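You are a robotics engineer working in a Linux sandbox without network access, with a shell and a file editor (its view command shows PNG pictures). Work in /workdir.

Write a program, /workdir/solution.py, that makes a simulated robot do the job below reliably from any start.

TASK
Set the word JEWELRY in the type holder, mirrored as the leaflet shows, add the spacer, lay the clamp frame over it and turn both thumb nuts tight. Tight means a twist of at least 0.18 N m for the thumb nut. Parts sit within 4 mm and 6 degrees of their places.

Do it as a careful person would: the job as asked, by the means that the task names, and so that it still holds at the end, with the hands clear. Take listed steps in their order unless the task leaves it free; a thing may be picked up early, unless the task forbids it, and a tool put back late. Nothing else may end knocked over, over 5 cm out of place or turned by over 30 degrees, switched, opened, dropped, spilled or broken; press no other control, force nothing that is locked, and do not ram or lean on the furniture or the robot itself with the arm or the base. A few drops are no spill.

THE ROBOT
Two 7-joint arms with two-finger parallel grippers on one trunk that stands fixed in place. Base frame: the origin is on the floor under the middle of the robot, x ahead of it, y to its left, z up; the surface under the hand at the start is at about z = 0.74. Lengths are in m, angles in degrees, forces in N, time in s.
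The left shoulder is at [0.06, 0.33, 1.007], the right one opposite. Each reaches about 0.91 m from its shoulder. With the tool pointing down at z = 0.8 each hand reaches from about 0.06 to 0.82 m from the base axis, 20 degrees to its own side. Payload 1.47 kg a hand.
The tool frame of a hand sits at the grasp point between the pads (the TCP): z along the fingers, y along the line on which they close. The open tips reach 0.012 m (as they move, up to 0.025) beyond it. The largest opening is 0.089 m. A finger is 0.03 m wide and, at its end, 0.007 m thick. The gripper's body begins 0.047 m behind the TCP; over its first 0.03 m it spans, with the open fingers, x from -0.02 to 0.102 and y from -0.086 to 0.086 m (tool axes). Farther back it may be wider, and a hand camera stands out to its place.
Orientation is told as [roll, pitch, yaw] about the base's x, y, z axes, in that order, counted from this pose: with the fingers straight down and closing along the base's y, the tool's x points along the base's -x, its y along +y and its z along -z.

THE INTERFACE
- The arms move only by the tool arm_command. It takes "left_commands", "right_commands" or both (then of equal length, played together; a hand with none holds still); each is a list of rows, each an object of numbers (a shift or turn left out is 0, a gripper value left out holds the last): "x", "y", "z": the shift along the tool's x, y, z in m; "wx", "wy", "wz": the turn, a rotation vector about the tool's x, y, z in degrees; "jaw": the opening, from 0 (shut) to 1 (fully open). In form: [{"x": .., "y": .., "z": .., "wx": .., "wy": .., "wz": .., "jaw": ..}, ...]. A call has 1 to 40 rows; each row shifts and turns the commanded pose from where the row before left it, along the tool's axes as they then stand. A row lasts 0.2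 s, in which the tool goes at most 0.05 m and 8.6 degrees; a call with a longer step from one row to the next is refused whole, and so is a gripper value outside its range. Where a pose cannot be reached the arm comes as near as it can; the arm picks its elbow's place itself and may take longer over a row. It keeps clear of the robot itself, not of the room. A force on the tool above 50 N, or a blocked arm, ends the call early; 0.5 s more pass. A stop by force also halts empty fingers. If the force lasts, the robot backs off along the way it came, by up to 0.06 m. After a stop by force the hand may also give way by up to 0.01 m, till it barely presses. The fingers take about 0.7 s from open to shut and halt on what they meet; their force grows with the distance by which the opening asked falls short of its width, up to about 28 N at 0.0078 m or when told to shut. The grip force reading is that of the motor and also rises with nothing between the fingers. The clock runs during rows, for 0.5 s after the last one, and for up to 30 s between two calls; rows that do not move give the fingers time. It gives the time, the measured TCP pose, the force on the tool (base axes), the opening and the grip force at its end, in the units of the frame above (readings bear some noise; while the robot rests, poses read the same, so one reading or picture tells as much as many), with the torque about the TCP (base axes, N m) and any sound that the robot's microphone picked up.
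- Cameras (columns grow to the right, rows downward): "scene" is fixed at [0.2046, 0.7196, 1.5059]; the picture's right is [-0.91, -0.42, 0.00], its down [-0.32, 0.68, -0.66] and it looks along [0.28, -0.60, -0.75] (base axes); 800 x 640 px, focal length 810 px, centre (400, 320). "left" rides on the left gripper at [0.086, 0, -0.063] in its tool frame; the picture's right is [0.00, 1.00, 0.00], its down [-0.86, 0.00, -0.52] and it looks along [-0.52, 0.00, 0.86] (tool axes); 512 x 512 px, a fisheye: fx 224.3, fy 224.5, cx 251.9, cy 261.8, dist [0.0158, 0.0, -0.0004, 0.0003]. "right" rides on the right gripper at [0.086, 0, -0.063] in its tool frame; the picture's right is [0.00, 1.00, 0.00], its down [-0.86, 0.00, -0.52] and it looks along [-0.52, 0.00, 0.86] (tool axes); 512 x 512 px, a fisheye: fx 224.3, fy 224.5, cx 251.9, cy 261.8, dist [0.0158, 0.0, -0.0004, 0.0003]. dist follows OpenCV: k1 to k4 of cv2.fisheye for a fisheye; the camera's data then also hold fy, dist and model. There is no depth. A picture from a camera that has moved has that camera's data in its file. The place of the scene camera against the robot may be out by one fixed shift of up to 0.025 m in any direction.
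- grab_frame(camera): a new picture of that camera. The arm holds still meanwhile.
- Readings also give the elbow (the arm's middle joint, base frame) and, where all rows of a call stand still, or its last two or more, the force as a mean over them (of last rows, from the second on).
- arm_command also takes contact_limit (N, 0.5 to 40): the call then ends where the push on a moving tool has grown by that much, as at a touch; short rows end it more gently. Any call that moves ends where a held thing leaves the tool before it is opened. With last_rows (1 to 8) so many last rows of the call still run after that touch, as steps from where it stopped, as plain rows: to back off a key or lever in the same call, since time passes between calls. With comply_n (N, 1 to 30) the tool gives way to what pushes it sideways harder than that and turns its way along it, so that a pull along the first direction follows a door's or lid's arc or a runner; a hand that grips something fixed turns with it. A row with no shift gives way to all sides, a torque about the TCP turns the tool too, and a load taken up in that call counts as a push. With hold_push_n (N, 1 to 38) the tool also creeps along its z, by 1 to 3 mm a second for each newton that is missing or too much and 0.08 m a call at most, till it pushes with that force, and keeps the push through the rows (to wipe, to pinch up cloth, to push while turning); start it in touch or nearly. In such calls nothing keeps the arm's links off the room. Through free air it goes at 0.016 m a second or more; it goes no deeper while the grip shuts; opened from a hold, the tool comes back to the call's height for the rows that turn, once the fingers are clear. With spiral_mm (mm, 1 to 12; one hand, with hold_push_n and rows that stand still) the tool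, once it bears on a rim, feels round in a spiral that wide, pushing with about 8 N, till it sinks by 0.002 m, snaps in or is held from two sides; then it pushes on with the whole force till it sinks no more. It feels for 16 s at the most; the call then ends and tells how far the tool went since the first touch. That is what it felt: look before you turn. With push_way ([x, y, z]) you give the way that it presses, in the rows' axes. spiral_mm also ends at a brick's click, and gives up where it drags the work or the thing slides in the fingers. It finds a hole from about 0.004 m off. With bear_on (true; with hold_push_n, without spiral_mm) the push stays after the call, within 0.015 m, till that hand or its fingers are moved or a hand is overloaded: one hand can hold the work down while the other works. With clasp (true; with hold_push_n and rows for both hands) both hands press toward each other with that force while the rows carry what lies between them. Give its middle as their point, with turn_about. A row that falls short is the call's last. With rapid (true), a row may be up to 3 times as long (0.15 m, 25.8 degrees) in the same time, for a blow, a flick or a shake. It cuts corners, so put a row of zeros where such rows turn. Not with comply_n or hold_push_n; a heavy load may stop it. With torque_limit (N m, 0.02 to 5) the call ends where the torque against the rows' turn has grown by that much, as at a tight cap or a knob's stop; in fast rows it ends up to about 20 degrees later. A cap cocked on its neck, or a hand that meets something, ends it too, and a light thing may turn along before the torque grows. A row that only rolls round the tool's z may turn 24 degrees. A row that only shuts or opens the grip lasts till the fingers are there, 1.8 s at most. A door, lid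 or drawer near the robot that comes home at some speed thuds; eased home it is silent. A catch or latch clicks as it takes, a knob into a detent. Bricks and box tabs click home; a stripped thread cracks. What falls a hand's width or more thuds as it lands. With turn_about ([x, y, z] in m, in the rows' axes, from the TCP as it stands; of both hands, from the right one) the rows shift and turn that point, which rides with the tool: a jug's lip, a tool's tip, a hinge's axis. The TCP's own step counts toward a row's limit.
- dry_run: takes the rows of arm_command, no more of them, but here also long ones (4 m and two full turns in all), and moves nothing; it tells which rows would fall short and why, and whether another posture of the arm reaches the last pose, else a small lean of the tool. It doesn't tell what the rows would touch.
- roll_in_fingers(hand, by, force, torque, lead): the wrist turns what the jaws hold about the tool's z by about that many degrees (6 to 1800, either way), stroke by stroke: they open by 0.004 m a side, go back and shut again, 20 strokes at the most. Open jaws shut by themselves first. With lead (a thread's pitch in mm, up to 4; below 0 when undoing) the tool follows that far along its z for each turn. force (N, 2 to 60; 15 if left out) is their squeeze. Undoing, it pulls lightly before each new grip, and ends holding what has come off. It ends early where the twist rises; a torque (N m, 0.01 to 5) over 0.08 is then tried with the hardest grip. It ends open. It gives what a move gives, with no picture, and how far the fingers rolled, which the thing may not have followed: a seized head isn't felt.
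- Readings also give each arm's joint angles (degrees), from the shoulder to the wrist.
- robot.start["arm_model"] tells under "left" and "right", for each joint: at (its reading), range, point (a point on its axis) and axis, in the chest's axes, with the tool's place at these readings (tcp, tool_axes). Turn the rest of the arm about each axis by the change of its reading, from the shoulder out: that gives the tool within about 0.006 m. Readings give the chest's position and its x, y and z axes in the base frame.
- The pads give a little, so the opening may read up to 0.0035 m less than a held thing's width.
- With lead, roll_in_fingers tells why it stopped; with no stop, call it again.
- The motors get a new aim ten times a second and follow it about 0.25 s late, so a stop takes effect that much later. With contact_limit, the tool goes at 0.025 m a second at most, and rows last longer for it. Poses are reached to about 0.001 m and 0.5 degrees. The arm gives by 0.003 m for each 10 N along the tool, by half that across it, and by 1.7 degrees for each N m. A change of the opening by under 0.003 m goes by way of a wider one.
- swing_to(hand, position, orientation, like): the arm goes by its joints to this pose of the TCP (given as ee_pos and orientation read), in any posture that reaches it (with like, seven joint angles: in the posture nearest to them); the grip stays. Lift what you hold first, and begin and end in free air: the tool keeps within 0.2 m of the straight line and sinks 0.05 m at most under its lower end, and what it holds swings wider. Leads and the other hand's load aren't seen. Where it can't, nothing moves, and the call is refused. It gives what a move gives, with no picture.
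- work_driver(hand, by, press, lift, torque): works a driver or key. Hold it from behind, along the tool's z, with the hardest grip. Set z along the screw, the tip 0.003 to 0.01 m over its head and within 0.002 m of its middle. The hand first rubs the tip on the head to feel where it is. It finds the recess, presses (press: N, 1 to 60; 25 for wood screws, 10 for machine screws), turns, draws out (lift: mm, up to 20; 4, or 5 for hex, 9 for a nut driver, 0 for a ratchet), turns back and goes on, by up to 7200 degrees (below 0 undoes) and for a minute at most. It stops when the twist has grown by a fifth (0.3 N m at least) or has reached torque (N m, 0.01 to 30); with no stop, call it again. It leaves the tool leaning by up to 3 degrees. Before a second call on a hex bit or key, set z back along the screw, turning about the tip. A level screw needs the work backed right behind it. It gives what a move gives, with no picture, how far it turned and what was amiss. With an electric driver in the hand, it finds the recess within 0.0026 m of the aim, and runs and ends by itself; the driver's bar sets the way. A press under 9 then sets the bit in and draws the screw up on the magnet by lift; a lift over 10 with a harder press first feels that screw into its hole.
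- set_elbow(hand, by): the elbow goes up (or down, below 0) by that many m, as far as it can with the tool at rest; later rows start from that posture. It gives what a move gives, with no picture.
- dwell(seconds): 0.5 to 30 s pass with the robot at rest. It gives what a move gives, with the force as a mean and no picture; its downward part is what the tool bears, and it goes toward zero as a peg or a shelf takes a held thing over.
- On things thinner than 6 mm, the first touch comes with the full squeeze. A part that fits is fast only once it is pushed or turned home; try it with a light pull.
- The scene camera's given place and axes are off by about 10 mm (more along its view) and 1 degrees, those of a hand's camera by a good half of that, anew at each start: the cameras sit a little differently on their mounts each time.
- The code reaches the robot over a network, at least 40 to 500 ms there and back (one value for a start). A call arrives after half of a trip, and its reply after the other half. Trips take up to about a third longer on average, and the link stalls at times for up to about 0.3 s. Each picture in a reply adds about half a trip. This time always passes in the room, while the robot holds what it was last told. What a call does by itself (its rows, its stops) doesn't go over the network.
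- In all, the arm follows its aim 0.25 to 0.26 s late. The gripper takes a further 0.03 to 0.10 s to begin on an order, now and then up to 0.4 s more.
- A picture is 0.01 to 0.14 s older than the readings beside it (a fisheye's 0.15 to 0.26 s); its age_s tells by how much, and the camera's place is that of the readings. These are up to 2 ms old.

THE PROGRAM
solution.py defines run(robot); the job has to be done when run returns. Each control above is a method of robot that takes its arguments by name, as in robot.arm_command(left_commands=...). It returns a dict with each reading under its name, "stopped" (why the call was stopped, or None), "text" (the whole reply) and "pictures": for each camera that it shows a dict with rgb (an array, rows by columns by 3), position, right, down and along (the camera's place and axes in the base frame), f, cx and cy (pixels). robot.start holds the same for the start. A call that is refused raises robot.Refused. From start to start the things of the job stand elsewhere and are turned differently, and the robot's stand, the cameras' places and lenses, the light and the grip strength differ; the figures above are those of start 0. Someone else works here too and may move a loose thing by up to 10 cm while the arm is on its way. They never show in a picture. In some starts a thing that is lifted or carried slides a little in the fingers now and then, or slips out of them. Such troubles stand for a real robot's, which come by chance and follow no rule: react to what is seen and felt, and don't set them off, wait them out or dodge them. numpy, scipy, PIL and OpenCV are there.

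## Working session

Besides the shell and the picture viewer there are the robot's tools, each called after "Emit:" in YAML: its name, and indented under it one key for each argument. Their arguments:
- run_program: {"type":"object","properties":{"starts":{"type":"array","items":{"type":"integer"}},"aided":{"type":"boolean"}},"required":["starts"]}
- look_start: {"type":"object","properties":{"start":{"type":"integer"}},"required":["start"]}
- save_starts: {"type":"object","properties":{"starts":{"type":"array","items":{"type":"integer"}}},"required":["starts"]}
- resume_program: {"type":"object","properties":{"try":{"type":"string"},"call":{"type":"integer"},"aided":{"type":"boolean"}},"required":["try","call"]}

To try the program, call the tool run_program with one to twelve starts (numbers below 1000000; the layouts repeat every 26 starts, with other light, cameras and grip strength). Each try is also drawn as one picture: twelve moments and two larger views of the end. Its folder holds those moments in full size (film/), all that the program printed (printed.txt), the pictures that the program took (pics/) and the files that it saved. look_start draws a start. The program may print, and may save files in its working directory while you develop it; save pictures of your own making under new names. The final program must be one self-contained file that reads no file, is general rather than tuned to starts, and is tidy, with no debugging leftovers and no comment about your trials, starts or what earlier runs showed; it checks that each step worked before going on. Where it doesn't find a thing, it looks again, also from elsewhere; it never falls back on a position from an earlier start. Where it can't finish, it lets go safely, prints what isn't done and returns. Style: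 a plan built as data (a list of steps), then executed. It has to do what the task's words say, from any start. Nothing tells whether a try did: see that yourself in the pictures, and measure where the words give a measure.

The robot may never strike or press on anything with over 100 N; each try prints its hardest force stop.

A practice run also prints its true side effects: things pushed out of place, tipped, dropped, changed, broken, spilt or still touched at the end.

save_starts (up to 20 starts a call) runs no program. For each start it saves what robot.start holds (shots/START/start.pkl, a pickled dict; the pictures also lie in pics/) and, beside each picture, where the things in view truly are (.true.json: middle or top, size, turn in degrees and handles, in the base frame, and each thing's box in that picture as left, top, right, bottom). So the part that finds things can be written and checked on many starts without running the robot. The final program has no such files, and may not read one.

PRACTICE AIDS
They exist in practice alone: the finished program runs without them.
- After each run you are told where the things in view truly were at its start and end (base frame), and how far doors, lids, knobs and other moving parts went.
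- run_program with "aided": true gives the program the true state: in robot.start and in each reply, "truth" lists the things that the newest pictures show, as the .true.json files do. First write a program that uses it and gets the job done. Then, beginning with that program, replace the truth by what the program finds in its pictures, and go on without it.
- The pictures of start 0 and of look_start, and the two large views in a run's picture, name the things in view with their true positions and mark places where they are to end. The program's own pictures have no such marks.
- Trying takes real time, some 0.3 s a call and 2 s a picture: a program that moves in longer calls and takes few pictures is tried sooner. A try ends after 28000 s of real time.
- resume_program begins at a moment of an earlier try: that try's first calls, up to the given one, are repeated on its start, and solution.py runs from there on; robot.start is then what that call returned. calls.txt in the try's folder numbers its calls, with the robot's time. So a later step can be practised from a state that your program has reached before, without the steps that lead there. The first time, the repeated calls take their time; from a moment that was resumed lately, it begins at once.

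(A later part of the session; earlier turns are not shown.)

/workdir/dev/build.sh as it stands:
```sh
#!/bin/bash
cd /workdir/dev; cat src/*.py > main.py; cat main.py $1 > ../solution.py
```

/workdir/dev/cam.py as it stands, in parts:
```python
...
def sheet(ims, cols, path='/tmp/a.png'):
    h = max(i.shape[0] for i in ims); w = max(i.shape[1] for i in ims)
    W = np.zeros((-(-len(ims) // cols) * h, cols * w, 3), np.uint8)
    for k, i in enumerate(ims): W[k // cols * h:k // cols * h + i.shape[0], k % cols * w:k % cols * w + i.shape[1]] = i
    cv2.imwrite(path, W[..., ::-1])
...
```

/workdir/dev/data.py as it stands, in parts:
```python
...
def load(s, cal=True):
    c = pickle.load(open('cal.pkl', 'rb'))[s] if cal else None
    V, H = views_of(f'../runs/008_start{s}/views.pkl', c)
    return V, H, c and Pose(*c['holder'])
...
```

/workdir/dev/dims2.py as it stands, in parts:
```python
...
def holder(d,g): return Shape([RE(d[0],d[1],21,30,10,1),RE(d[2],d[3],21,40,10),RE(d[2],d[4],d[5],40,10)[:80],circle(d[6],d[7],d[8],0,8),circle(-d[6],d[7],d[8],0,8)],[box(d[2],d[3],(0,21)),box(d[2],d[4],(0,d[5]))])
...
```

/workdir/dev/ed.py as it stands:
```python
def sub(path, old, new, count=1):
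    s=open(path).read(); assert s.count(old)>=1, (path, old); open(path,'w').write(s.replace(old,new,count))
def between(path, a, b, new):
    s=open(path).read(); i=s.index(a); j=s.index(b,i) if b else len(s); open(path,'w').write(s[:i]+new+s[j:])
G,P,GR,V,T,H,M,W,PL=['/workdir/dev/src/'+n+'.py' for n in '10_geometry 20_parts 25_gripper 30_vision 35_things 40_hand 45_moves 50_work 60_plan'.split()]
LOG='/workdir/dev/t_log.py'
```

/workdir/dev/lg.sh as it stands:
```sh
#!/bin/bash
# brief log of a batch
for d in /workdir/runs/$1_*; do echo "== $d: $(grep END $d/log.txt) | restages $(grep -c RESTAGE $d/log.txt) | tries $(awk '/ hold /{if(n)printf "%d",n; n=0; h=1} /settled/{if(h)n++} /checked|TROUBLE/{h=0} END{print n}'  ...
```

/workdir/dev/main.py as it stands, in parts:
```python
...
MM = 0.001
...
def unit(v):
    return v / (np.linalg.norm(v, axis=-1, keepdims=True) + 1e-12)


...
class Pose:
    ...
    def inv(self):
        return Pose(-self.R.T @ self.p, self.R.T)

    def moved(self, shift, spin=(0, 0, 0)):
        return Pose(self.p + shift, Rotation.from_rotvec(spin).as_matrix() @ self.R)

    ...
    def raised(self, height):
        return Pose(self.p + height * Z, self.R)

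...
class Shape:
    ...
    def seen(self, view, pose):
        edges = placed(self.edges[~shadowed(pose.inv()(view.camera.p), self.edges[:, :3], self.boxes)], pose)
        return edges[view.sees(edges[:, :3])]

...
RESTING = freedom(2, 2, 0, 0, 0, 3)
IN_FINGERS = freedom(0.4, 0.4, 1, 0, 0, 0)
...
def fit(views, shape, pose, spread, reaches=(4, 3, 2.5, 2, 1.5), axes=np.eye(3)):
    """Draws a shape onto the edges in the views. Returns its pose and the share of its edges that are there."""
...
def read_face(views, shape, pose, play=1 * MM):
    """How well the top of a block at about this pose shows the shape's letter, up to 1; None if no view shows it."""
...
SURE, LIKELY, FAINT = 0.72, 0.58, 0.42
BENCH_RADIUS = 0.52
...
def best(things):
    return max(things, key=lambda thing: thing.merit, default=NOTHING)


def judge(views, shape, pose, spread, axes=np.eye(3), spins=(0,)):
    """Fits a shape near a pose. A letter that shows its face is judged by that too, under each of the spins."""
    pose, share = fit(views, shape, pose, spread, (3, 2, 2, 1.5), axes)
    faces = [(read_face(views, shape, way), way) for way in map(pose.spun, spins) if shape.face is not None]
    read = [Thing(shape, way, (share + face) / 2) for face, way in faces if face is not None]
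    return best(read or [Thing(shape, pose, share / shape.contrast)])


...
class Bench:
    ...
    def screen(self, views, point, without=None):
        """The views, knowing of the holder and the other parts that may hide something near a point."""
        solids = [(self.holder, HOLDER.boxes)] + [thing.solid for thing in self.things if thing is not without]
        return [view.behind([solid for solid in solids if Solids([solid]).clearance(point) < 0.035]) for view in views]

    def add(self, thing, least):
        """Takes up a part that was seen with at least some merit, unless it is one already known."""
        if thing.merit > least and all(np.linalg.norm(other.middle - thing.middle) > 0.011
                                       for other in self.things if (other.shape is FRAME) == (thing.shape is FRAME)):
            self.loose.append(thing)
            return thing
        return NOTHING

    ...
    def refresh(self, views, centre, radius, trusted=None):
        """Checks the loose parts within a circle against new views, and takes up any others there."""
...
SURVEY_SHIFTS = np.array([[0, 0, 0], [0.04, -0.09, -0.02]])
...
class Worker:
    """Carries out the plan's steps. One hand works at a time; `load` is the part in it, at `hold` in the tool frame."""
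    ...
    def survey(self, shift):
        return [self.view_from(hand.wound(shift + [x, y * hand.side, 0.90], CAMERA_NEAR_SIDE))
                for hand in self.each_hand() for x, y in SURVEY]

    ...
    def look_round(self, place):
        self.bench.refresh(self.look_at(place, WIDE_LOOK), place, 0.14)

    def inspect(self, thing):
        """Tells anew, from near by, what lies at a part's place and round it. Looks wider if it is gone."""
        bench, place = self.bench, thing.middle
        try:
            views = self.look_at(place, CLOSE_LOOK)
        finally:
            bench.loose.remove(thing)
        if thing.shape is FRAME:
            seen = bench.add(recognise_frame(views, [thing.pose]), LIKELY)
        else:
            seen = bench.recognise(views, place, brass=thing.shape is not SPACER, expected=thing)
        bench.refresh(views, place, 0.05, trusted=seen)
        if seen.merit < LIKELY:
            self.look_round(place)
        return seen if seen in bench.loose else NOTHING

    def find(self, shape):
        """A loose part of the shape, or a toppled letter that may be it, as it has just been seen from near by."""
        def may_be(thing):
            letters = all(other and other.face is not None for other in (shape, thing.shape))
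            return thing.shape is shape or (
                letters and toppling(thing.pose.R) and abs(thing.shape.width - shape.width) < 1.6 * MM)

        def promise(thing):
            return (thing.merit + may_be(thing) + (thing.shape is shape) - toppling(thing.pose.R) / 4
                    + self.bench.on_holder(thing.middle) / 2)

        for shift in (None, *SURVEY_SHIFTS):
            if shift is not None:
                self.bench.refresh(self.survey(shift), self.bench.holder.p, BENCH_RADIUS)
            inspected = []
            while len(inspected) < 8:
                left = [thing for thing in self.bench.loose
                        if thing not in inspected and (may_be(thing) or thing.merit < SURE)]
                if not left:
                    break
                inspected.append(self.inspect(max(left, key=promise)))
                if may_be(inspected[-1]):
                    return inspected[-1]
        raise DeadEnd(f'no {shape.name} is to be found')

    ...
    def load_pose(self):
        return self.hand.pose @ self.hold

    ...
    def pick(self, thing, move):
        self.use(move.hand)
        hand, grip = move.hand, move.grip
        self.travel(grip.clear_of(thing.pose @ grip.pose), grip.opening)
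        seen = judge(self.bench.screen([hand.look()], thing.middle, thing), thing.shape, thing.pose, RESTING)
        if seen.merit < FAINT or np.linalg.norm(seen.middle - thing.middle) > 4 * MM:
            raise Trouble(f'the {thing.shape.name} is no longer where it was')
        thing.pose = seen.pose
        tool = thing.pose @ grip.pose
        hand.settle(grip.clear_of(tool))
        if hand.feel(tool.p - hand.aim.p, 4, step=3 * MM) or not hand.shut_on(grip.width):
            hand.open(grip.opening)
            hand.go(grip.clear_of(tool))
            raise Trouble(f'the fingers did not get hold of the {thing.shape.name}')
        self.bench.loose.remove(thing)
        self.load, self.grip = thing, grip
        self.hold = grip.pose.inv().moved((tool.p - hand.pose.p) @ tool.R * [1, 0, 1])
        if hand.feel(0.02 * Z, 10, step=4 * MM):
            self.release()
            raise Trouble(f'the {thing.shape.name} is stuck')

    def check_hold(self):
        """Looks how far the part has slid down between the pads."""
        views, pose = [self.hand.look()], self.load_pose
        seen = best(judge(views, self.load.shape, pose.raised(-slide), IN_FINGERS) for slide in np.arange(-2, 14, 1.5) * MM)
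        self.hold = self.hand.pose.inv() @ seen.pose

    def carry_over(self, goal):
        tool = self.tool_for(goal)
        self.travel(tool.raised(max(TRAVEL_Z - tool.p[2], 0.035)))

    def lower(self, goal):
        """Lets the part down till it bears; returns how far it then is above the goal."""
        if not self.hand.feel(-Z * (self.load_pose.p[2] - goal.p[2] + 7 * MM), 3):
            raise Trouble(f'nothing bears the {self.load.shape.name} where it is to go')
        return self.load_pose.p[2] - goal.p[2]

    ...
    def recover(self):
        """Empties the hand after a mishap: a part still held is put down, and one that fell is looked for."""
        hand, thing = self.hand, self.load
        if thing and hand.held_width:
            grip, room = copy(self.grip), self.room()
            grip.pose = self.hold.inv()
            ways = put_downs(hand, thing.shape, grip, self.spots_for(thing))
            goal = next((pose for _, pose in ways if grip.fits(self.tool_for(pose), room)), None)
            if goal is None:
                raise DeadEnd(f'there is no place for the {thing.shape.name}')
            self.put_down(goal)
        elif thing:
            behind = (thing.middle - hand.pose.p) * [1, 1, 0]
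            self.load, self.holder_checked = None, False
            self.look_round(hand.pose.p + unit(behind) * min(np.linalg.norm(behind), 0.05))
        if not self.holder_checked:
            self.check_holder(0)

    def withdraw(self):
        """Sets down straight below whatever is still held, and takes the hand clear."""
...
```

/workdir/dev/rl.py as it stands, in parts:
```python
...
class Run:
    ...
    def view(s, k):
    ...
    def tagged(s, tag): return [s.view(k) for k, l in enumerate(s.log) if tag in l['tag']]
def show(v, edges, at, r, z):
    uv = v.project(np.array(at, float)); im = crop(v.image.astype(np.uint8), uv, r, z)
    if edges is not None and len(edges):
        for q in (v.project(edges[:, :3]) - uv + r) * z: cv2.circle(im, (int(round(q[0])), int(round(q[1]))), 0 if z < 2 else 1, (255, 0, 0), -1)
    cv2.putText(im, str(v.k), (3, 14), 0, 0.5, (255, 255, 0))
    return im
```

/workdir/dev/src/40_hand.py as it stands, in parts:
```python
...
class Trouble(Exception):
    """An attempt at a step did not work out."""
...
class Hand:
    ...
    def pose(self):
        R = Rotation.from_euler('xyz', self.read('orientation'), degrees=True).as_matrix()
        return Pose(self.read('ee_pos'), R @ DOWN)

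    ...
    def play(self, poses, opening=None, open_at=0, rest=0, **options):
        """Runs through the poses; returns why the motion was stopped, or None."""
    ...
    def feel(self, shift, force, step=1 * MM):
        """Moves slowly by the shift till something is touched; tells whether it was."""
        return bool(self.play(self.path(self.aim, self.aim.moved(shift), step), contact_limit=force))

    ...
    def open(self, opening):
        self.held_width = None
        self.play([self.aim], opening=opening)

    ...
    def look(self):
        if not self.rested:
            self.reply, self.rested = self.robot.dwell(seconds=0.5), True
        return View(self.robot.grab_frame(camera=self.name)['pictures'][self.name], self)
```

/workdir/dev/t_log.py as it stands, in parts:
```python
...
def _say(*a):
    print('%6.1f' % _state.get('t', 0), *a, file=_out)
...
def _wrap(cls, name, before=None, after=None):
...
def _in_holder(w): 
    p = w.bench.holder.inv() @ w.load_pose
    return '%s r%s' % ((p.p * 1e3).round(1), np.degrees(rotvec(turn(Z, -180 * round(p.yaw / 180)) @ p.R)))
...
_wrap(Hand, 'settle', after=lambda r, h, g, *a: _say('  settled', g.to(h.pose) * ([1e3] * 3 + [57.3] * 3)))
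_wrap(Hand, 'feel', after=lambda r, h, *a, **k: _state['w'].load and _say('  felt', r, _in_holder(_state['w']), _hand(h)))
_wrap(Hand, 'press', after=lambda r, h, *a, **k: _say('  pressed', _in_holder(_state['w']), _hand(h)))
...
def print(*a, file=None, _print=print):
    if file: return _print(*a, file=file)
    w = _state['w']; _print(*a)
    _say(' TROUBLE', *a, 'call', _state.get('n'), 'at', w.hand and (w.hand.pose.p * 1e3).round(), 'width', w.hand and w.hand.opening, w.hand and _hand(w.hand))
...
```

```bash
cd /workdir/runs; sed -n '8,22p' 013_start10/log.txt | cut -c1-210; grep -n -B3 -m2 "no longer" 013_start10/log.txt | cut -c1-210; grep -B5 -A3 "469.   5. 795" 013_start6/log.txt | cut -c1-210; grep -A8 -B3 "612.6" 013_start3/log.txt | cut -c1-200; cd ../dev; cat > v2.py <<'EOF'
from rl import *
ims=[]
for name,ks in (('013_start3',[39]),('013_start20',[39])):
    R=Run(name)
    for k in ks:
        v=R.view(k)
        e = v.load and v.load.shape.seen(v, v.load.pose)
        ims.append(show(v,e,v.tool.p+0.02*v.tool.R[:,2],64,3))
        print([(round(s,1), round(fit([v],v.load.shape,v.load.pose.raised(-s*MM),IN_FINGERS,(3,2,2,1.5))[1],2), round(read_face([v],v.load.shape,v.load.pose.raised(-s*MM)),2)) for s in np.arange(-2,10,1.5)])
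R=Run('013_start10')
vs=[v for v in R.tagged('pick') if 485<v.l['t']<540][:2]
for v in vs:
    t=min(v.loose,key=lambda t:np.linalg.norm(t.middle-v.tool.p))
    s=judge([v],t.shape,t.pose,RESTING); print(v.k,t.merit,s.merit,(s.middle-t.middle)*1e3, read_face([v],t.shape,t.pose), fit([v],t.shape,t.pose,RESTING)[1])
    ims.append(show(v,t.shape.seen(v,t.pose),t.middle,64,3))
sheet(ims,4)
EOF
python v2.py
```

```text
 121.5  RESTAGE letter J m0.80 at [770.9 206.3 752.5] y-54 t0 1
 121.5  pick left w20.9 gap5.0 grip [-12.5   0.   34.2] wind -44 -> 0 pitch 30 -> 29
 132.9   settled [-0.3 -0.3  0.1 -0.1  0.1  0.1]
 138.3  TROUBLE Trying again: the part has slipped out of the fingers. call 57 at [763. 216. 794.] width 0.0 F[-0.8  0.1  0.3] J[ -5  49  13  83  26  32 -73]
 138.3  WIDE LOOK
 139.4  TROUBLE Trying again: stopped in row 1 (left hand): the held thing left the tool; the commanded pose is now the measured one. call 58 at [764. 219. 799.] width 0.0 F[1.  1.2 2.7] J[ -5  48  13  83  26  
 143.0  checked 0 holder [533.8 -49.9] -89.9 [([0.534, -0.05], -90.0)]  view 23
 143.0 STEP set the letter J at place 1 call 60
 143.0  survey [0. 0. 0.]
 184.7    noted letter J m0.79 at [770.4 208.7 752.5] y-41 t0 | true off [0.6 0.3 0.5] dy-1 t0
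 197.1  inspect letter J -> letter J m0.76 at [770.7 208.7 752.5] y-41 t0 | true off [0.3 0.3 0.5] dy-1 t0 view 37
 197.1  RESTAGE letter J m0.76 at [770.7 208.7 752.5] y-41 t0 1
 197.1  pick left w20.9 gap5.0 grip [-13.7   0.   32.7] wind -32 -> 0 pitch 15 -> 14
 205.3   settled [ 0.2 -0.2 -0.2  0.  -0.1  0.3]
 210.7   felt False [-258.6  237.9   20.2] r[ 0.1 -0.1 48.8] F[-1.1 -0.1 -0.4] J[ 16  51 -13  75  26  44 -49]
85- 484.3  inspect letter E -> letter E m0.76 at [631.9 -74.6 747.2] y49 t90 | true off [-0.9 -0.4 -0.2] dy43 t90 view 71
86- 484.3  RESTAGE letter E m0.76 at [631.9 -74.6 747.2] y49 t90 1
87- 484.3  pick right w20.9 gap5.0 grip [-19.1   0.   24.5] wind -67 -> -149 pitch 0 -> 0
88: 491.2  TROUBLE Trying again: the letter E is no longer where it was. call 224 at [629. -63. 787.] width 0.031 F[ 0.2 -0.6 -0.5] J[ 27  43  -2  86   2  52 -69]
--
90- 498.4  inspect letter E -> letter E m0.78 at [631.7 -74.7 747.2] y31 t90 | true off [-0.7 -0.3 -0.2] dy61 t90 view 74
91- 498.4  RESTAGE letter E m0.78 at [631.7 -74.7 747.2] y31 t90 1
92- 498.4  pick right w20.9 gap5.0 grip [-19.1   0.   24.5] wind -67 -> -149 pitch 0 -> 0
93: 505.3  TROUBLE Trying again: the letter E is no longer where it was. call 230 at [631. -62. 788.] width 0.0308 F[-0.1  0.8 -0.5] J[ 27  43  -2  85   2  52 -68]
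 499.8  checked 4 holder [633.6  49.9] -90.0 [([0.634, 0.05], -90.0)] | true off [ 0.4 -0.4 -0.5] dy0 t0 view 64
 499.8 STEP set the letter L at place 5 call 226
 507.1  inspect letter L -> letter L m0.75 at [460.9  -0.4 752.5] y-140 t0 | true off [ 0.1 -0.6  0.5] dy-0 t0 view 66
 507.1  pick left w20.9 gap5.0 grip [-10.2   0.   35.1] wind -101 -> -65 pitch 0 -> 0
 520.8   settled [ 0.3  0.4 -0.2 -0.2 -0.4  0.1]
 526.2  TROUBLE Trying again: the part has slipped out of the fingers. call 239 at [469.   5. 795.] width 0.0 F[ 0.1 -0.2  0.1] J[ 22  25  17 116 -11  40 -93]
 526.2  WIDE LOOK
 527.2  TROUBLE Trying again: stopped in row 1 (left hand): the held thing left the tool; the commanded pose is now the measured one. call 240 at [471.   4. 800.] width 0.0 F[ 1.  -0.6  2.4] J[ 22  24  17 116 -
 530.3  checked 4 holder [633.6  49.9] -90.0 [([0.634, 0.05], -90.0)] | true off [ 0.4 -0.4 -0.5] dy0 t0 view 68
 604.9   hold kept [-0.6  0.2 -0.3] | true off [-0.3 -0.  -0.1] dy0 t0 view 90
 609.0   settled [-0.5  0.4  1.  -0.4  0.2 -0.2]
 611.1   felt True [-0.7 -0.9 39.1] r[ 0.2  0.4 -0.2] F[-0.5  0.2 -0.8] J[ 36  38   3  92  -3  51 -49]
 612.6   pressed [-0.4 -0.5 31.9] r[ 0.   0.3 -0.1] F[ 0.1 -0.2 -1.3] J[ 36  38   3  92  -3  50 -49]
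 616.3   settled [ 0.2 -0.1 -0.1 -0.3  0.1  0.3]
 621.4   felt True [-0.5  0.1 23.3] r[-0.   0.2  0.3] F[-0.4 -0.3  0. ] J[ 36  39   4  92  -3  49 -50]
 625.5  checked 9 holder [533.6  50.1] -89.9 [([0.534, 0.05], -90.0)] | true off [0.4 0.9 0.4] dy180 t0 view 91
 625.5 STEP tighten the right thumb nut call 335
 631.6  inspect thumb nut -> thumb nut m0.87 at [682.8 -89.3 747. ] y-0 t0 | true off [ 0.2  0.3 -0. ] dy-32 t0 view 93
 631.6  pick right w26.5 gap5.0 grip [ 0.   0.  28.9] wind 21 -> -119 pitch 0 -> 0
 641.5   settled [-0.4  0.4 -0.9 -0.1  0.  -0.2]
 646.0   felt False [139.1 148.1  19.6] r[-0.1 -0.1 89.8] F[ 0.4 -0.2 -1. ] J[ 31  52 -15  71  14  59  14]
[(np.float64(-2.0), np.float64(0.37), np.float32(0.45)), (np.float64(-0.5), np.float64(0.36), np.float32(0.39)), (np.float64(1.0), np.float64(0.18), np.float32(0.41)), (np.float64(2.5), np.float64(0.19), np.float32(0.13)), (np.float64(4.0), np.float64(0.54), np.float32(0.24)), (np.float64(5.5), np.float64(0.55), np.float32(0.36)), (np.float64(7.0), np.float64(0.55), np.float32(0.37)), (np.float64(8.5), np.float64(0.54), np.float32(0.35))]
[(np.float64(-2.0), np.float64(0.62), np.float32(0.94)), (np.float64(-0.5), np.float64(0.61), np.float32(0.95)), (np.float64(1.0), np.float64(0.58), np.float32(0.69)), (np.float64(2.5), np.float64(0.31), np.float32(0.1)), (np.float64(4.0), np.float64(0.34), np.float32(-0.03)), (np.float64(5.5), np.float64(0.34), np.float32(0.37)), (np.float64(7.0), np.float64(0.34), np.float32(0.45)), (np.float64(8.5), np.float64(0.32), np.float32(0.45))]
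72 0.7616695275798376 0.37033011261297427 [-0.2  -1.15  0.  ] 0.25860608 0.7798819626532677
75 0.7785622627301565 0.3661105211101589 [ 0.04 -0.83  0.  ] 0.1203994 0.7583711662486387
```

View /tmp/a.png

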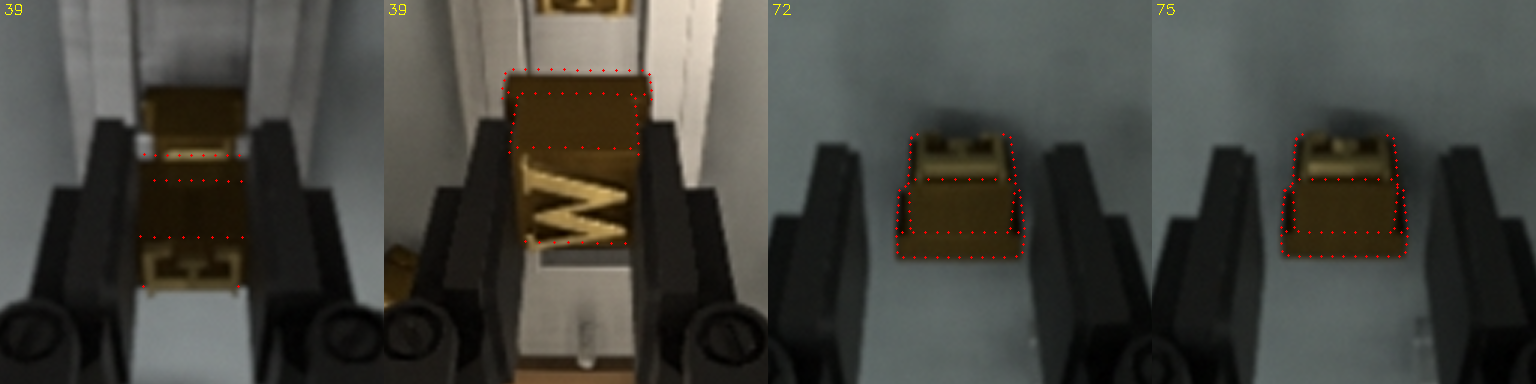

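```bash
cd /workdir/dev; python - <<'EOF'
from ed import *
between(W, "        seen = judge(self.bench.screen([hand.look()]", "        tool = thing.pose @ grip.pose", '''        pose, share = fit(self.bench.screen([hand.look()], thing.middle, thing), thing.shape, thing.pose, RESTING)
        if share < FAINT * thing.shape.contrast or np.linalg.norm(pose(thing.shape.middle) - thing.middle) > 4 * MM:
            raise Trouble(f'the {thing.shape.name} is no longer where it was')
        thing.pose = pose
''')
between(W, "        seen = best(judge(views, self.load.shape", "        self.hold = self.hand.pose.inv() @ seen.pose", '''        seen = best(judge(views, self.load.shape, pose.raised(-slide), IN_FINGERS) for slide in np.arange(0, 14, 1.5) * MM)
''')
sub(W, "if not self.hand.feel(-Z * (self.load_pose.p[2] - goal.p[2] + 7 * MM), 3):", "if not self.hand.feel(Z * ((goal @ self.grip.pose).p[2] - 5 * MM - self.hand.pose.p[2]), 3):")
between(W, "        elif thing:\n", "        if not self.holder_checked:", '''        elif thing:
            self.load, self.holder_checked = None, False
            hand.open(self.grip.opening)
            behind, count = (thing.middle - hand.pose.p) * [1, 1, 0], len(self.bench.loose)
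            self.look_round(hand.pose.p + unit(behind) * min(np.linalg.norm(behind), 0.05))
            if len(self.bench.loose) <= count:
                self.look_all_over(SURVEY_SHIFTS[0])
''')
sub(W, "                self.bench.refresh(self.survey(shift), self.bench.holder.p, BENCH_RADIUS)\n", "                self.look_all_over(shift)\n")
sub(W, "    def inspect(self, thing):", '''    def look_all_over(self, shift):
        self.bench.refresh(self.survey(shift), self.bench.holder.p, BENCH_RADIUS)

    def inspect(self, thing):''')
sub(LOG, "_wrap(Hand, 'feel', after=lambda r, h, *a, **k: _state['w'].load and", "_wrap(Hand, 'feel', after=lambda r, h, *a, **k: _state['w'].load and 'pick' not in _state['stack'] and")
EOF
cat > t_drop.py <<'EOF'

SPARE_ATTEMPTS = 70
_seat = Worker.seat; _done = set()
def _dropping(w, step, goal):
    if 'rng' not in _state: _state['rng'] = np.random.default_rng(int(abs(w.bench.holder.p[0]) * 1e8) % 9973)
    rng = _state['rng']
    if step not in _done and rng.random() < DROP_CHANCE(step):
        _done.add(step)
        off = w.bench.holder.R @ [rng.normal(0, 0.02), rng.normal(0, 0.012), 0]
        w.carry_over(goal.moved(off, Z * rng.normal(0, 0.15)))
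        _say(' FORCED DROP', step.shape.name, _in_holder(w))
        h = w.hand; width = h.held_width; h.open(width + 0.008); h.held_width = width; h.play([h.aim], opening=0)
    _seat(w, step, goal)
Worker.seat = _dropping
DROP_CHANCE = lambda step: 0.6
EOF
cat t_log.py t_drop.py > t_both.py; ./build.sh t_both.py; sed -i 's/CHANGED|AMISS/FORCED|CHANGED|AMISS/' lg.sh
```

```text
(no output)
```

Emit:
run_program:
  starts: [4,8,9,11]
  aided: true

```text
start 4: the program ran to its end; ended at 667 s after 360 calls; force stops 0; side effects: none; picture: runs/014_start4/film.png
truly, at the start (base frame, m): letter j type middle [0.458, 0.26, 0.752], turned 12.0 degrees; letter e type middle [0.657, 0.231, 0.76], turned -23.0 degrees; letter w type middle [0.438, 0.145, 0.752], turned 157.0 degrees; letter e type middle [0.68, -0.012, 0.752], turned 15.0 degrees; letter l type middle [0.484, -0.101, 0.752], turned -61.0 degrees; letter r type middle [0.765, 0.3, 0.752], turned 106.0 degrees; letter y type middle [0.568, 0.319, 0.76], turned -166.0 degrees; spacer middle [0.665, -0.101, 0.75], turned 99.0 degrees; clamp frame middle [0.513, -0.237, 0.756], turned 6.0 degrees; thumb nut middle [0.745, -0.04, 0.747], turned -28.0 degrees; thumb nut middle [0.498, 0.067, 0.747], turned -111.0 degrees; letter f type middle [0.574, 0.221, 0.76], turned -87.0 degrees; type board middle [0.633, 0.272, 0.744], turned -89.0 degrees; letter p type middle [0.693, 0.272, 0.76], turned -88.0 degrees; frame rest middle [0.513, -0.237, 0.746], turned -84.0 degrees; type holder middle [0.584, 0.05, 0.759], turned -90.0 degrees
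truly, at the end (base frame, m): letter j type middle [0.584, -0.008, 0.766], turned -90.0 degrees; letter e type middle [0.593, 0.053, 0.771], turned -103.0 degrees; letter w type middle [0.583, 0.024, 0.766], turned -90.0 degrees; letter e type middle [0.584, 0.005, 0.766], turned -90.0 degrees; letter l type middle [0.484, -0.101, 0.752], turned -61.0 degrees; letter y type middle [0.568, 0.319, 0.76], turned -166.0 degrees; spacer middle [0.665, -0.101, 0.75], turned 99.0 degrees; clamp frame middle [0.513, -0.237, 0.756], turned 6.0 degrees; thumb nut middle [0.745, -0.04, 0.747], turned -28.0 degrees; thumb nut middle [0.498, 0.067, 0.747], turned -111.0 degrees; ring pad middle [0.554, -0.465, 0.749], turned -95.0 degrees; ring box middle [0.564, -0.38, 0.757], turned -104.0 degrees; ring box middle [0.559, -0.55, 0.757], turned -84.0 degrees; frame rest middle [0.513, -0.237, 0.746], turned -84.0 degrees; earring pad middle [0.669, -0.46, 0.748], turned -86.0 degrees; earring box middle [0.681, -0.375, 0.765], turned 97.0 degrees
Trying again: the letter E is no longer where it was.
Trying again: the part has slipped out of the fingers.
Giving up: no letter E is to be found.
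Not done: set the letter E at place 4.
Not done: set the letter L at place 5.
Not done: set the letter R at place 6.
Not done: set the letter Y at place 7.
Not done: set the spacer at place 8.
Not done: lay the clamp frame over the type.
Not done: tighten the right thumb nut.
Not done: tighten the left thumb nut.

start 8: the program ran to its end; ended at 1174 s after 1126 calls; force stops 0; side effects: none; picture: runs/014_start8/film.png
truly, at the start (base frame, m): letter j type middle [0.361, 0.189, 0.752], turned -139.0 degrees; letter e type middle [0.638, 0.224, 0.76], turned 44.0 degrees; letter w type middle [0.721, 0.0, 0.753], turned -70.0 degrees; letter e type middle [0.663, 0.006, 0.752], turned 165.0 degrees; letter l type middle [0.647, 0.081, 0.752], turned -177.0 degrees; letter r type middle [0.426, 0.172, 0.752], turned 41.0 degrees; letter y type middle [0.562, 0.363, 0.752], turned 119.0 degrees; spacer middle [0.487, 0.0, 0.75], turned -47.0 degrees; clamp frame middle [0.653, -0.289, 0.756], turned -8.0 degrees; thumb nut middle [0.405, -0.178, 0.747], turned 165.0 degrees; thumb nut middle [0.676, -0.103, 0.747], turned 43.0 degrees; letter f type middle [0.605, 0.175, 0.76], turned -86.0 degrees; type board middle [0.663, 0.227, 0.744], turned -88.0 degrees; type holder middle [0.584, 0.0, 0.759], turned -90.0 degrees; letter p type middle [0.723, 0.229, 0.76], turned -87.0 degrees; frame rest middle [0.653, -0.289, 0.746], turned -98.0 degrees
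truly, at the end (base frame, m): letter j type middle [0.584, -0.058, 0.766], turned -90.0 degrees; letter e type middle [0.584, -0.045, 0.766], turned -90.0 degrees; letter w type middle [0.584, -0.026, 0.766], turned -90.0 degrees; letter e type middle [0.584, -0.007, 0.766], turned -90.0 degrees; letter l type middle [0.583, 0.008, 0.766], turned -90.0 degrees; letter r type middle [0.426, 0.172, 0.752], turned 41.0 degrees; letter y type middle [0.562, 0.363, 0.752], turned 119.0 degrees; spacer middle [0.473, 0.002, 0.751], turned -33.0 degrees; clamp frame middle [0.653, -0.289, 0.756], turned -8.0 degrees; thumb nut middle [0.405, -0.178, 0.747], turned 165.0 degrees; thumb nut middle [0.676, -0.103, 0.747], turned 43.0 degrees; ring box middle [0.564, -0.43, 0.757], turned -104.0 degrees; ring pad middle [0.554, -0.515, 0.749], turned -95.0 degrees; ring box middle [0.559, -0.6, 0.757], turned -84.0 degrees; earring box middle [0.681, -0.425, 0.765], turned 97.0 degrees; earring pad middle [0.669, -0.51, 0.748], turned -86.0 degrees
g again: the left hand finds no way.
Trying again: the left hand finds no way.
Trying again: the left hand finds no way.
Trying again: the left hand finds no way.
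Trying again: the left hand finds no way.
Trying again: the left hand finds no way.
Trying again: the left hand finds no way.
Trying again: the left hand finds no way.
Trying again: the left hand finds no way.
Trying again: the left hand finds no way.
Trying again: the left hand finds no way.
Trying again: the left hand finds no way.
Trying again: the left hand finds no way.
Trying again: the left hand finds no way.
Trying again: the left hand finds no way.
Trying again: the left hand finds no way.
Trying again: the left hand finds no way.
Trying again: the left hand finds no way.
Trying again: the left hand finds no way.
Trying again: the left hand finds no way.
Trying again: the left hand finds no way.
Trying again: the left hand finds no way.
Trying again: the left hand finds no way.
Trying again: the left hand finds no way.
Trying again: the left hand finds no way.
Trying again: the left hand finds no way.
Trying again: the left hand finds no way.
Trying again: the left hand finds no way.
Trying again: the left hand finds no way.
Trying again: the left hand finds no way.
Trying again: the left hand finds no way.
Trying again: the left hand finds no way.
Trying again: the left hand finds no way.
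Trying again: the left hand finds no way.
Trying again: the left hand finds no way.
Trying again: the left hand finds no way.
Trying again: the left hand finds no way.
Trying again: the left hand finds no way.
Trying again: the left hand finds no way.
Trying again: the left hand finds no way.
Trying again: the left hand finds no way.
Trying again: the left hand finds no way.
Trying again: the left hand finds no way.
Trying again: the left hand finds no way.
Trying again: the left hand finds no way.
Trying again: the left hand finds no way.
Trying again: the left hand finds no way.
Trying again: the left hand finds no way.
Trying again: the left hand finds no way.
Trying again: the left hand finds no way.
Trying again: the left hand finds no way.
Trying again: the left hand finds no way.
Trying again: the left hand finds no way.
Trying again: the left hand finds no way.
Not done: set the letter R at place 6.
Not done: set the letter Y at place 7.
Not done: set the spacer at place 8.
Not done: lay the clamp frame over the type.
Not done: tighten the right thumb nut.
Not done: tighten the left thumb nut.

start 9: the program ran to its end; ended at 900 s after 617 calls; force stops 0; side effects: none; picture: runs/014_start9/film.png
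truly, at the start (base frame, m): letter j type middle [0.433, 0.314, 0.752], turned 112.0 degrees; letter e type middle [0.365, -0.031, 0.752], turned 113.0 degrees; letter w type middle [0.546, -0.205, 0.753], turned 29.0 degrees; letter e type middle [0.318, 0.198, 0.753], turned 108.0 degrees; letter l type middle [0.618, 0.07, 0.752], turned -92.0 degrees; letter r type middle [0.433, 0.098, 0.752], turned 49.0 degrees; letter y type middle [0.453, 0.05, 0.752], turned -68.0 degrees; spacer middle [0.608, -0.136, 0.75], turned 81.0 degrees; clamp frame middle [0.666, -0.314, 0.756], turned -23.0 degrees; thumb nut middle [0.617, -0.091, 0.747], turned -128.0 degrees; thumb nut middle [0.665, -0.121, 0.747], turned -178.0 degrees; frame rest middle [0.666, -0.314, 0.746], turned -113.0 degrees; ring box middle [0.514, -0.48, 0.757], turned -104.0 degrees; earring box middle [0.631, -0.475, 0.765], turned 97.0 degrees; letter f type middle [0.504, 0.13, 0.76], turned -88.0 degrees; type holder middle [0.534, -0.05, 0.759], turned -90.0 degrees
truly, at the end (base frame, m): letter j type middle [0.54, -0.099, 0.77], turned -94.0 degrees; letter e type middle [0.365, -0.031, 0.752], turned 113.0 degrees; letter w type middle [0.546, -0.205, 0.753], turned 29.0 degrees; letter e type middle [0.318, 0.198, 0.753], turned 108.0 degrees; letter l type middle [0.618, 0.07, 0.752], turned -92.0 degrees; letter r type middle [0.433, 0.098, 0.752], turned 49.0 degrees; letter y type middle [0.453, 0.05, 0.752], turned -68.0 degrees; spacer middle [0.608, -0.136, 0.75], turned 81.0 degrees; clamp frame middle [0.666, -0.314, 0.756], turned -23.0 degrees; thumb nut middle [0.617, -0.091, 0.747], turned -128.0 degrees; thumb nut middle [0.665, -0.121, 0.747], turned -178.0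 degrees; ring box middle [0.514, -0.48, 0.757], turned -104.0 degrees; ring pad middle [0.504, -0.565, 0.749], turned -95.0 degrees; earring box middle [0.631, -0.475, 0.765], turned 97.0 degrees; ring box middle [0.509, -0.65, 0.757], turned -84.0 degrees; earring pad middle [0.619, -0.56, 0.748], turned -86.0 degrees
Trying again: the part has slipped out of the fingers.
Giving up: no letter J is to be found.
Not done: set the letter J at place 1.
Not done: set the letter E at place 2.
Not done: set the letter W at place 3.
Not done: set the letter E at place 4.
Not done: set the letter L at place 5.
Not done: set the letter R at place 6.
Not done: set the letter Y at place 7.
Not done: set the spacer at place 8.
Not done: lay the clamp frame over the type.
Not done: tighten the right thumb nut.
Not done: tighten the left thumb nut.

start 11: the program ran to its end; ended at 1866 s after 1269 calls; force stops 0; side effects: none; picture: runs/014_start11/film.png
truly, at the start (base frame, m): letter j type middle [0.698, 0.052, 0.752], turned -129.0 degrees; letter e type middle [0.605, 0.037, 0.752], turned 175.0 degrees; letter w type middle [0.713, 0.179, 0.753], turned 147.0 degrees; letter e type middle [0.34, 0.198, 0.753], turned -81.0 degrees; letter l type middle [0.405, -0.051, 0.752], turned -165.0 degrees; letter r type middle [0.484, 0.319, 0.752], turned -124.0 degrees; letter y type middle [0.634, 0.325, 0.752], turned -48.0 degrees; spacer middle [0.704, -0.02, 0.75], turned -82.0 degrees; clamp frame middle [0.483, -0.279, 0.756], turned 11.0 degrees; thumb nut middle [0.63, -0.189, 0.747], turned -157.0 degrees; thumb nut middle [0.402, -0.103, 0.747], turned 1.0 degrees; letter f type middle [0.504, 0.13, 0.76], turned -88.0 degrees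; type board middle [0.564, 0.18, 0.744], turned -90.0 degrees; letter p type middle [0.624, 0.18, 0.76], turned -89.0 degrees; frame rest middle [0.483, -0.279, 0.746], turned -79.0 degrees; type holder middle [0.534, -0.05, 0.759], turned -90.0 degrees
truly, at the end (base frame, m): letter j type middle [0.534, -0.108, 0.766], turned -90.0 degrees; letter e type middle [0.605, 0.037, 0.752], turned 175.0 degrees; letter w type middle [0.713, 0.179, 0.753], turned 147.0 degrees; letter e type middle [0.559, -0.083, 0.769], turned 178.0 degrees; letter l type middle [0.405, -0.051, 0.752], turned -165.0 degrees; letter r type middle [0.484, 0.319, 0.752], turned -124.0 degrees; letter y type middle [0.634, 0.325, 0.752], turned -48.0 degrees; spacer middle [0.704, -0.02, 0.75], turned -82.0 degrees; clamp frame middle [0.483, -0.279, 0.756], turned 11.0 degrees; thumb nut middle [0.63, -0.189, 0.747], turned -157.0 degrees; thumb nut middle [0.402, -0.103, 0.747], turned 1.0 degrees; ring box middle [0.514, -0.48, 0.757], turned -104.0 degrees; ring pad middle [0.504, -0.565, 0.749], turned -95.0 degrees; earring box middle [0.631, -0.475, 0.765], turned 97.0 degrees; frame rest middle [0.483, -0.279, 0.746], turned -79.0 degrees; ring box middle [0.509, -0.65, 0.757], turned -84.0 degrees
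ter P.
Trying again: the fingers did not get hold of the letter P.
Trying again: the fingers did not get hold of the letter P.
Trying again: the fingers did not get hold of the letter P.
Trying again: the fingers did not get hold of the letter P.
Trying again: the fingers did not get hold of the letter P.
Trying again: the fingers did not get hold of the letter P.
Trying again: the fingers did not get hold of the letter P.
Trying again: the fingers did not get hold of the letter P.
Trying again: the fingers did not get hold of the letter P.
Trying again: the fingers did not get hold of the letter P.
Trying again: the fingers did not get hold of the letter P.
Trying again: the fingers did not get hold of the letter P.
Trying again: the fingers did not get hold of the letter E.
Trying again: the fingers did not get hold of the letter E.
Trying again: the fingers did not get hold of the letter P.
Trying again: the fingers did not get hold of the letter P.
Trying again: the fingers did not get hold of the letter P.
Trying again: the fingers did not get hold of the letter P.
Trying again: the fingers did not get hold of the letter E.
Trying again: the fingers did not get hold of the letter P.
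Trying again: the fingers did not get hold of the letter P.
Trying again: the fingers did not get hold of the letter P.
Trying again: the fingers did not get hold of the letter P.
Trying again: the fingers did not get hold of the letter P.
Trying again: the fingers did not get hold of the letter P.
Trying again: the fingers did not get hold of the letter P.
Trying again: the fingers did not get hold of the letter P.
Trying again: the fingers did not get hold of the letter P.
Trying again: the fingers did not get hold of the letter P.
Trying again: the fingers did not get hold of the letter P.
Trying again: the fingers did not get hold of the letter P.
Trying again: the fingers did not get hold of the letter P.
Trying again: the fingers did not get hold of the letter P.
Trying again: the fingers did not get hold of the letter P.
Trying again: the fingers did not get hold of the letter P.
Not done: set the letter E at place 2.
Not done: set the letter W at place 3.
Not done: set the letter E at place 4.
Not done: set the letter L at place 5.
Not done: set the letter R at place 6.
Not done: set the letter Y at place 7.
Not done: set the spacer at place 8.
Not done: lay the clamp frame over the type.
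Not done: tighten the right thumb nut.
Not done: tighten the left thumb nut.
```

```bash
cd /workdir/dev; ./lg.sh 014 150 0
```

```text
== /workdir/runs/014_start11: 1865.5 END cpu 354 views 314 | restages 66 | tries 10
== /workdir/runs/014_start4:  667.2 END cpu 118 views 98 | restages 0 | tries 1110
== /workdir/runs/014_start8: 1173.8 END cpu 85 views 212 | restages 3 | tries 11111111
== /workdir/runs/014_start9:  899.6 END cpu 385 views 196 | restages 0 | tries 0
```

```bash
cd /workdir/dev; ls; wc -l src/*.py; ./lg.sh 014 170 14
```

```text
b1.py
b2.py
b3.py
b4.py
base.py
build.sh
c1.py
cal.pkl
cam.py
d1.py
d2.py
d3.py
d4.py
d5.py
d6.py
data.py
dims.py
dims2.py
e1.txt
ed.py
fit.py
g1.py
g2.py
glyph.py
glyphs.pkl
h1.py
h2.py
k1.py
lay.py
lg.sh
m1.py
main.py
mk_exp.py
mounts.pkl
r1.py
r2.py
rl.py
src
t_both.py
t_collect.py
t_drop.py
t_exp.py
t_log.py
truth.py
v1.py
v2.py
v3.py
   15 src/00_head.py
  113 src/10_geometry.py
  118 src/20_parts.py
   94 src/25_gripper.py
  306 src/30_vision.py
  205 src/35_things.py
  190 src/40_hand.py
   59 src/45_moves.py
  372 src/50_work.py
   47 src/60_plan.py
 1519 total
== /workdir/runs/014_start11: 1865.5 END cpu 354 views 314 | restages 66 | tries 10
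 166.5  FORCED DROP letter E [29.2 -7.8 60.1] r[ 0.1 -0.1 -8.8]
 168.8  TROUBLE Trying again: the part has slipped out of the fingers. call 80 at [528. -69. 834.] width 0.0
 181.9    noted letter E m0.74 at [559.1 -83.3 768.2] y-16 t90 | true off [-0.1  0.3  0.8] dy-163 t90
 216.8  TROUBLE Trying again: the fingers did not get hold of the letter E. call 104 at [566. -94. 809.] width 0.0309
 236.8  TROUBLE Trying again: the fingers did not get hold of the letter P. call 115 at [566. -93. 809.] width 0.0313
 269.4  TROUBLE Trying again: the fingers did not get hold of the letter P. call 131 at [566. -93. 810.] width 0.0301
 287.6  TROUBLE Trying again: the fingers did not get hold of the letter P. call 141 at [565. -94. 810.] width 0.0309
 313.0  TROUBLE Trying again: the fingers did not get hold of the letter P. call 153 at [566. -92. 808.] width 0.0306
 337.4  TROUBLE Trying again: the fingers did not get hold of the letter P. call 165 at [566. -94. 809.] width 0.0305
 376.5  TROUBLE Trying again: the fingers did not get hold of the letter E. call 184 at [565. -94. 809.] width 0.0309
 394.8  TROUBLE Trying again: the fingers did not get hold of the letter P. call 194 at [564. -92. 810.] width 0.0305
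 426.2  TROUBLE Trying again: the fingers did not get hold of the letter P. call 210 at [566. -93. 809.] width 0.0304
 444.1  TROUBLE Trying again: the fingers did not get hold of the letter P. call 220 at [565. -93. 808.] width 0.0312
 466.0  TROUBLE Trying again: the fingers did not get hold of the letter P. call 232 at [566. -94. 810.] width 0.0305
== /workdir/runs/014_start4:  667.2 END cpu 118 views 98 | restages 0 | tries 1110
 199.0  TROUBLE Trying again: the letter E is no longer where it was. call 73 at [649. 234. 806.] width 0.0309
 335.3    noted letter E m0.78 at [632.9 315.9 760.5] y-17 t0 | true off [ 0.1  0.1 -0.5] dy-0 t0
 335.3  inspect letter E -> none  view 43
 362.5  FORCED DROP letter E [-5.  -8.9 60.2] r[-0.  -0.1 -0.7]
 365.3  TROUBLE Trying again: the part has slipped out of the fingers. call 143 at [575.  65. 835.] width 0.0
 382.1    noted letter E m0.46 at [586.7  53.7 770. ] y-104 t180 | true off [ 6.3 -0.7  1. ] dy1 t74
 424.4    dropped from list letter L m0.43 at [593.7  52.5 770.1] y-103 t20 | true off [-109.7 -153.5  -18.1] dy42 t0
 424.4  inspect letter E -> none  view 57
 500.2    noted letter L m0.44 at [591.  52. 770.] y-107 t180 | true off [-107. -153.  -18.] dy46 t0
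 546.9  inspect letter L -> none  view 79
 546.9  survey [ 0.  -0.1 -0. ]
 605.4    noted letter L m0.45 at [590.4  52.8 770. ] y76 t180 | true off [-106.4 -153.8  -18. ] dy-137 t0
 652.6  inspect letter L -> none  view 97
 652.6  TROUBLE Giving up: no letter E is to be found. call 251 at [588. 133. 880.] width 0.0886
== /workdir/runs/014_start8: 1173.8 END cpu 85 views 212 | restages 3 | tries 11111111
 142.9  FORCED DROP letter J [-0.7  8.7 61.9] r[ 0.1 -0.2  4.8]
 145.5  TROUBLE Trying again: the part has slipped out of the fingers. call 58 at [592.   0. 835.] width 0.0004
 161.0    noted letter J m0.79 at [510.9   4.2 752.2] y89 t101 | true off [ 0.1 -0.2 -0.2] dy-179 t101
 161.0    noted spacer m0.87 at [476.1  -0.1 750.6] y147 t0 | true off [-0.1  0.1 -0.6] dy180 t0
 161.0    dropped from list spacer m0.84 at [487.   -0.2 750.6] y133 t0 | true off [-11.    0.2  -0.6] dy-166 t0
 441.9   pressed [ 3.6  0.7 14. ] r[-0.3 -0.1 -0. ]
 478.7  FORCED DROP letter L [ 58.9 -12.5  59.3] r[-0.1  0.2 -2.8]
 481.5  TROUBLE Trying again: the part has slipped out of the fingers. call 210 at [572. -47. 835.] width 0.0002
 497.3    noted letter L m0.78 at [483.7 -18.4 746.6] y-17 t90 | true off [0.3 0.4 0.4] dy-24 t90
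 497.3    noted spacer m1.01 at [473.2   2.1 750.6] y148 t0 | true off [-0.2 -0.1 -0.6] dy179 t0
 497.3    dropped from list spacer m0.87 at [476.1  -0.1 750.6] y147 t0 | true off [-3.1  2.1 -0.6] dy180 t0
 605.9  TROUBLE Trying again: the left hand finds no way. call 263 at [425. 222. 835.] width 0.0887
 613.8  TROUBLE Trying again: the left hand finds no way. call 267 at [428. 222. 834.] width 0.0887
 621.8  TROUBLE Trying again: the left hand finds no way. call 271 at [426. 221. 835.] width 0.0887
== /workdir/runs/014_start9:  899.6 END cpu 385 views 196 | restages 0 | tries 0
 126.4  FORCED DROP letter J [ 46.8 -14.3  58.7] r[ 0.1  0.1 -7.4]
 128.5  TROUBLE Trying again: the part has slipped out of the fingers. call 58 at [519. -97. 833.] width 0.0003
 144.0    noted letter J m0.52 at [538.7 -98.8 766.5] y87 t180 | true off [ 1.3 -0.2  3.5] dy179 t75
 178.7    noted letter J m0.46 at [539.2 -98.6 770. ] y-92 t180 | true off [ 0.8 -0.4  0. ] dy-2 t75
 178.7    dropped from list letter J m0.54 at [539.1 -98.6 766.5] y86 t180 | true off [ 0.9 -0.4  3.5] dy180 t75
 178.7  inspect letter J -> none  view 33
 207.9    noted letter J m0.49 at [539.5 -98.6 770. ] y-92 t180 | true off [ 0.5 -0.4  0. ] dy-2 t75
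 207.9    dropped from list letter J m0.53 at [539.  -98.6 766.5] y85 t180 | true off [ 1.  -0.4  3.5] dy-179 t75
 207.9  inspect letter J -> none  view 39
 236.0    noted letter J m0.46 at [539.2 -98.7 770. ] y-91 t180 | true off [ 0.8 -0.3  0. ] dy-3 t75
 236.0    dropped from list letter J m0.53 at [539.1 -98.5 766.5] y86 t180 | true off [ 0.9 -0.5  3.5] dy-180 t75
 236.0  inspect letter J -> none  view 45
 263.3    noted letter J m0.48 at [539.5 -98.7 770. ] y88 t180 | true off [ 0.5 -0.3  0. ] dy178 t75
 263.3    dropped from list letter J m0.53 at [539.  -98.7 766.5] y-95 t180 | true off [ 1.  -0.3  3.5] dy1 t75
```

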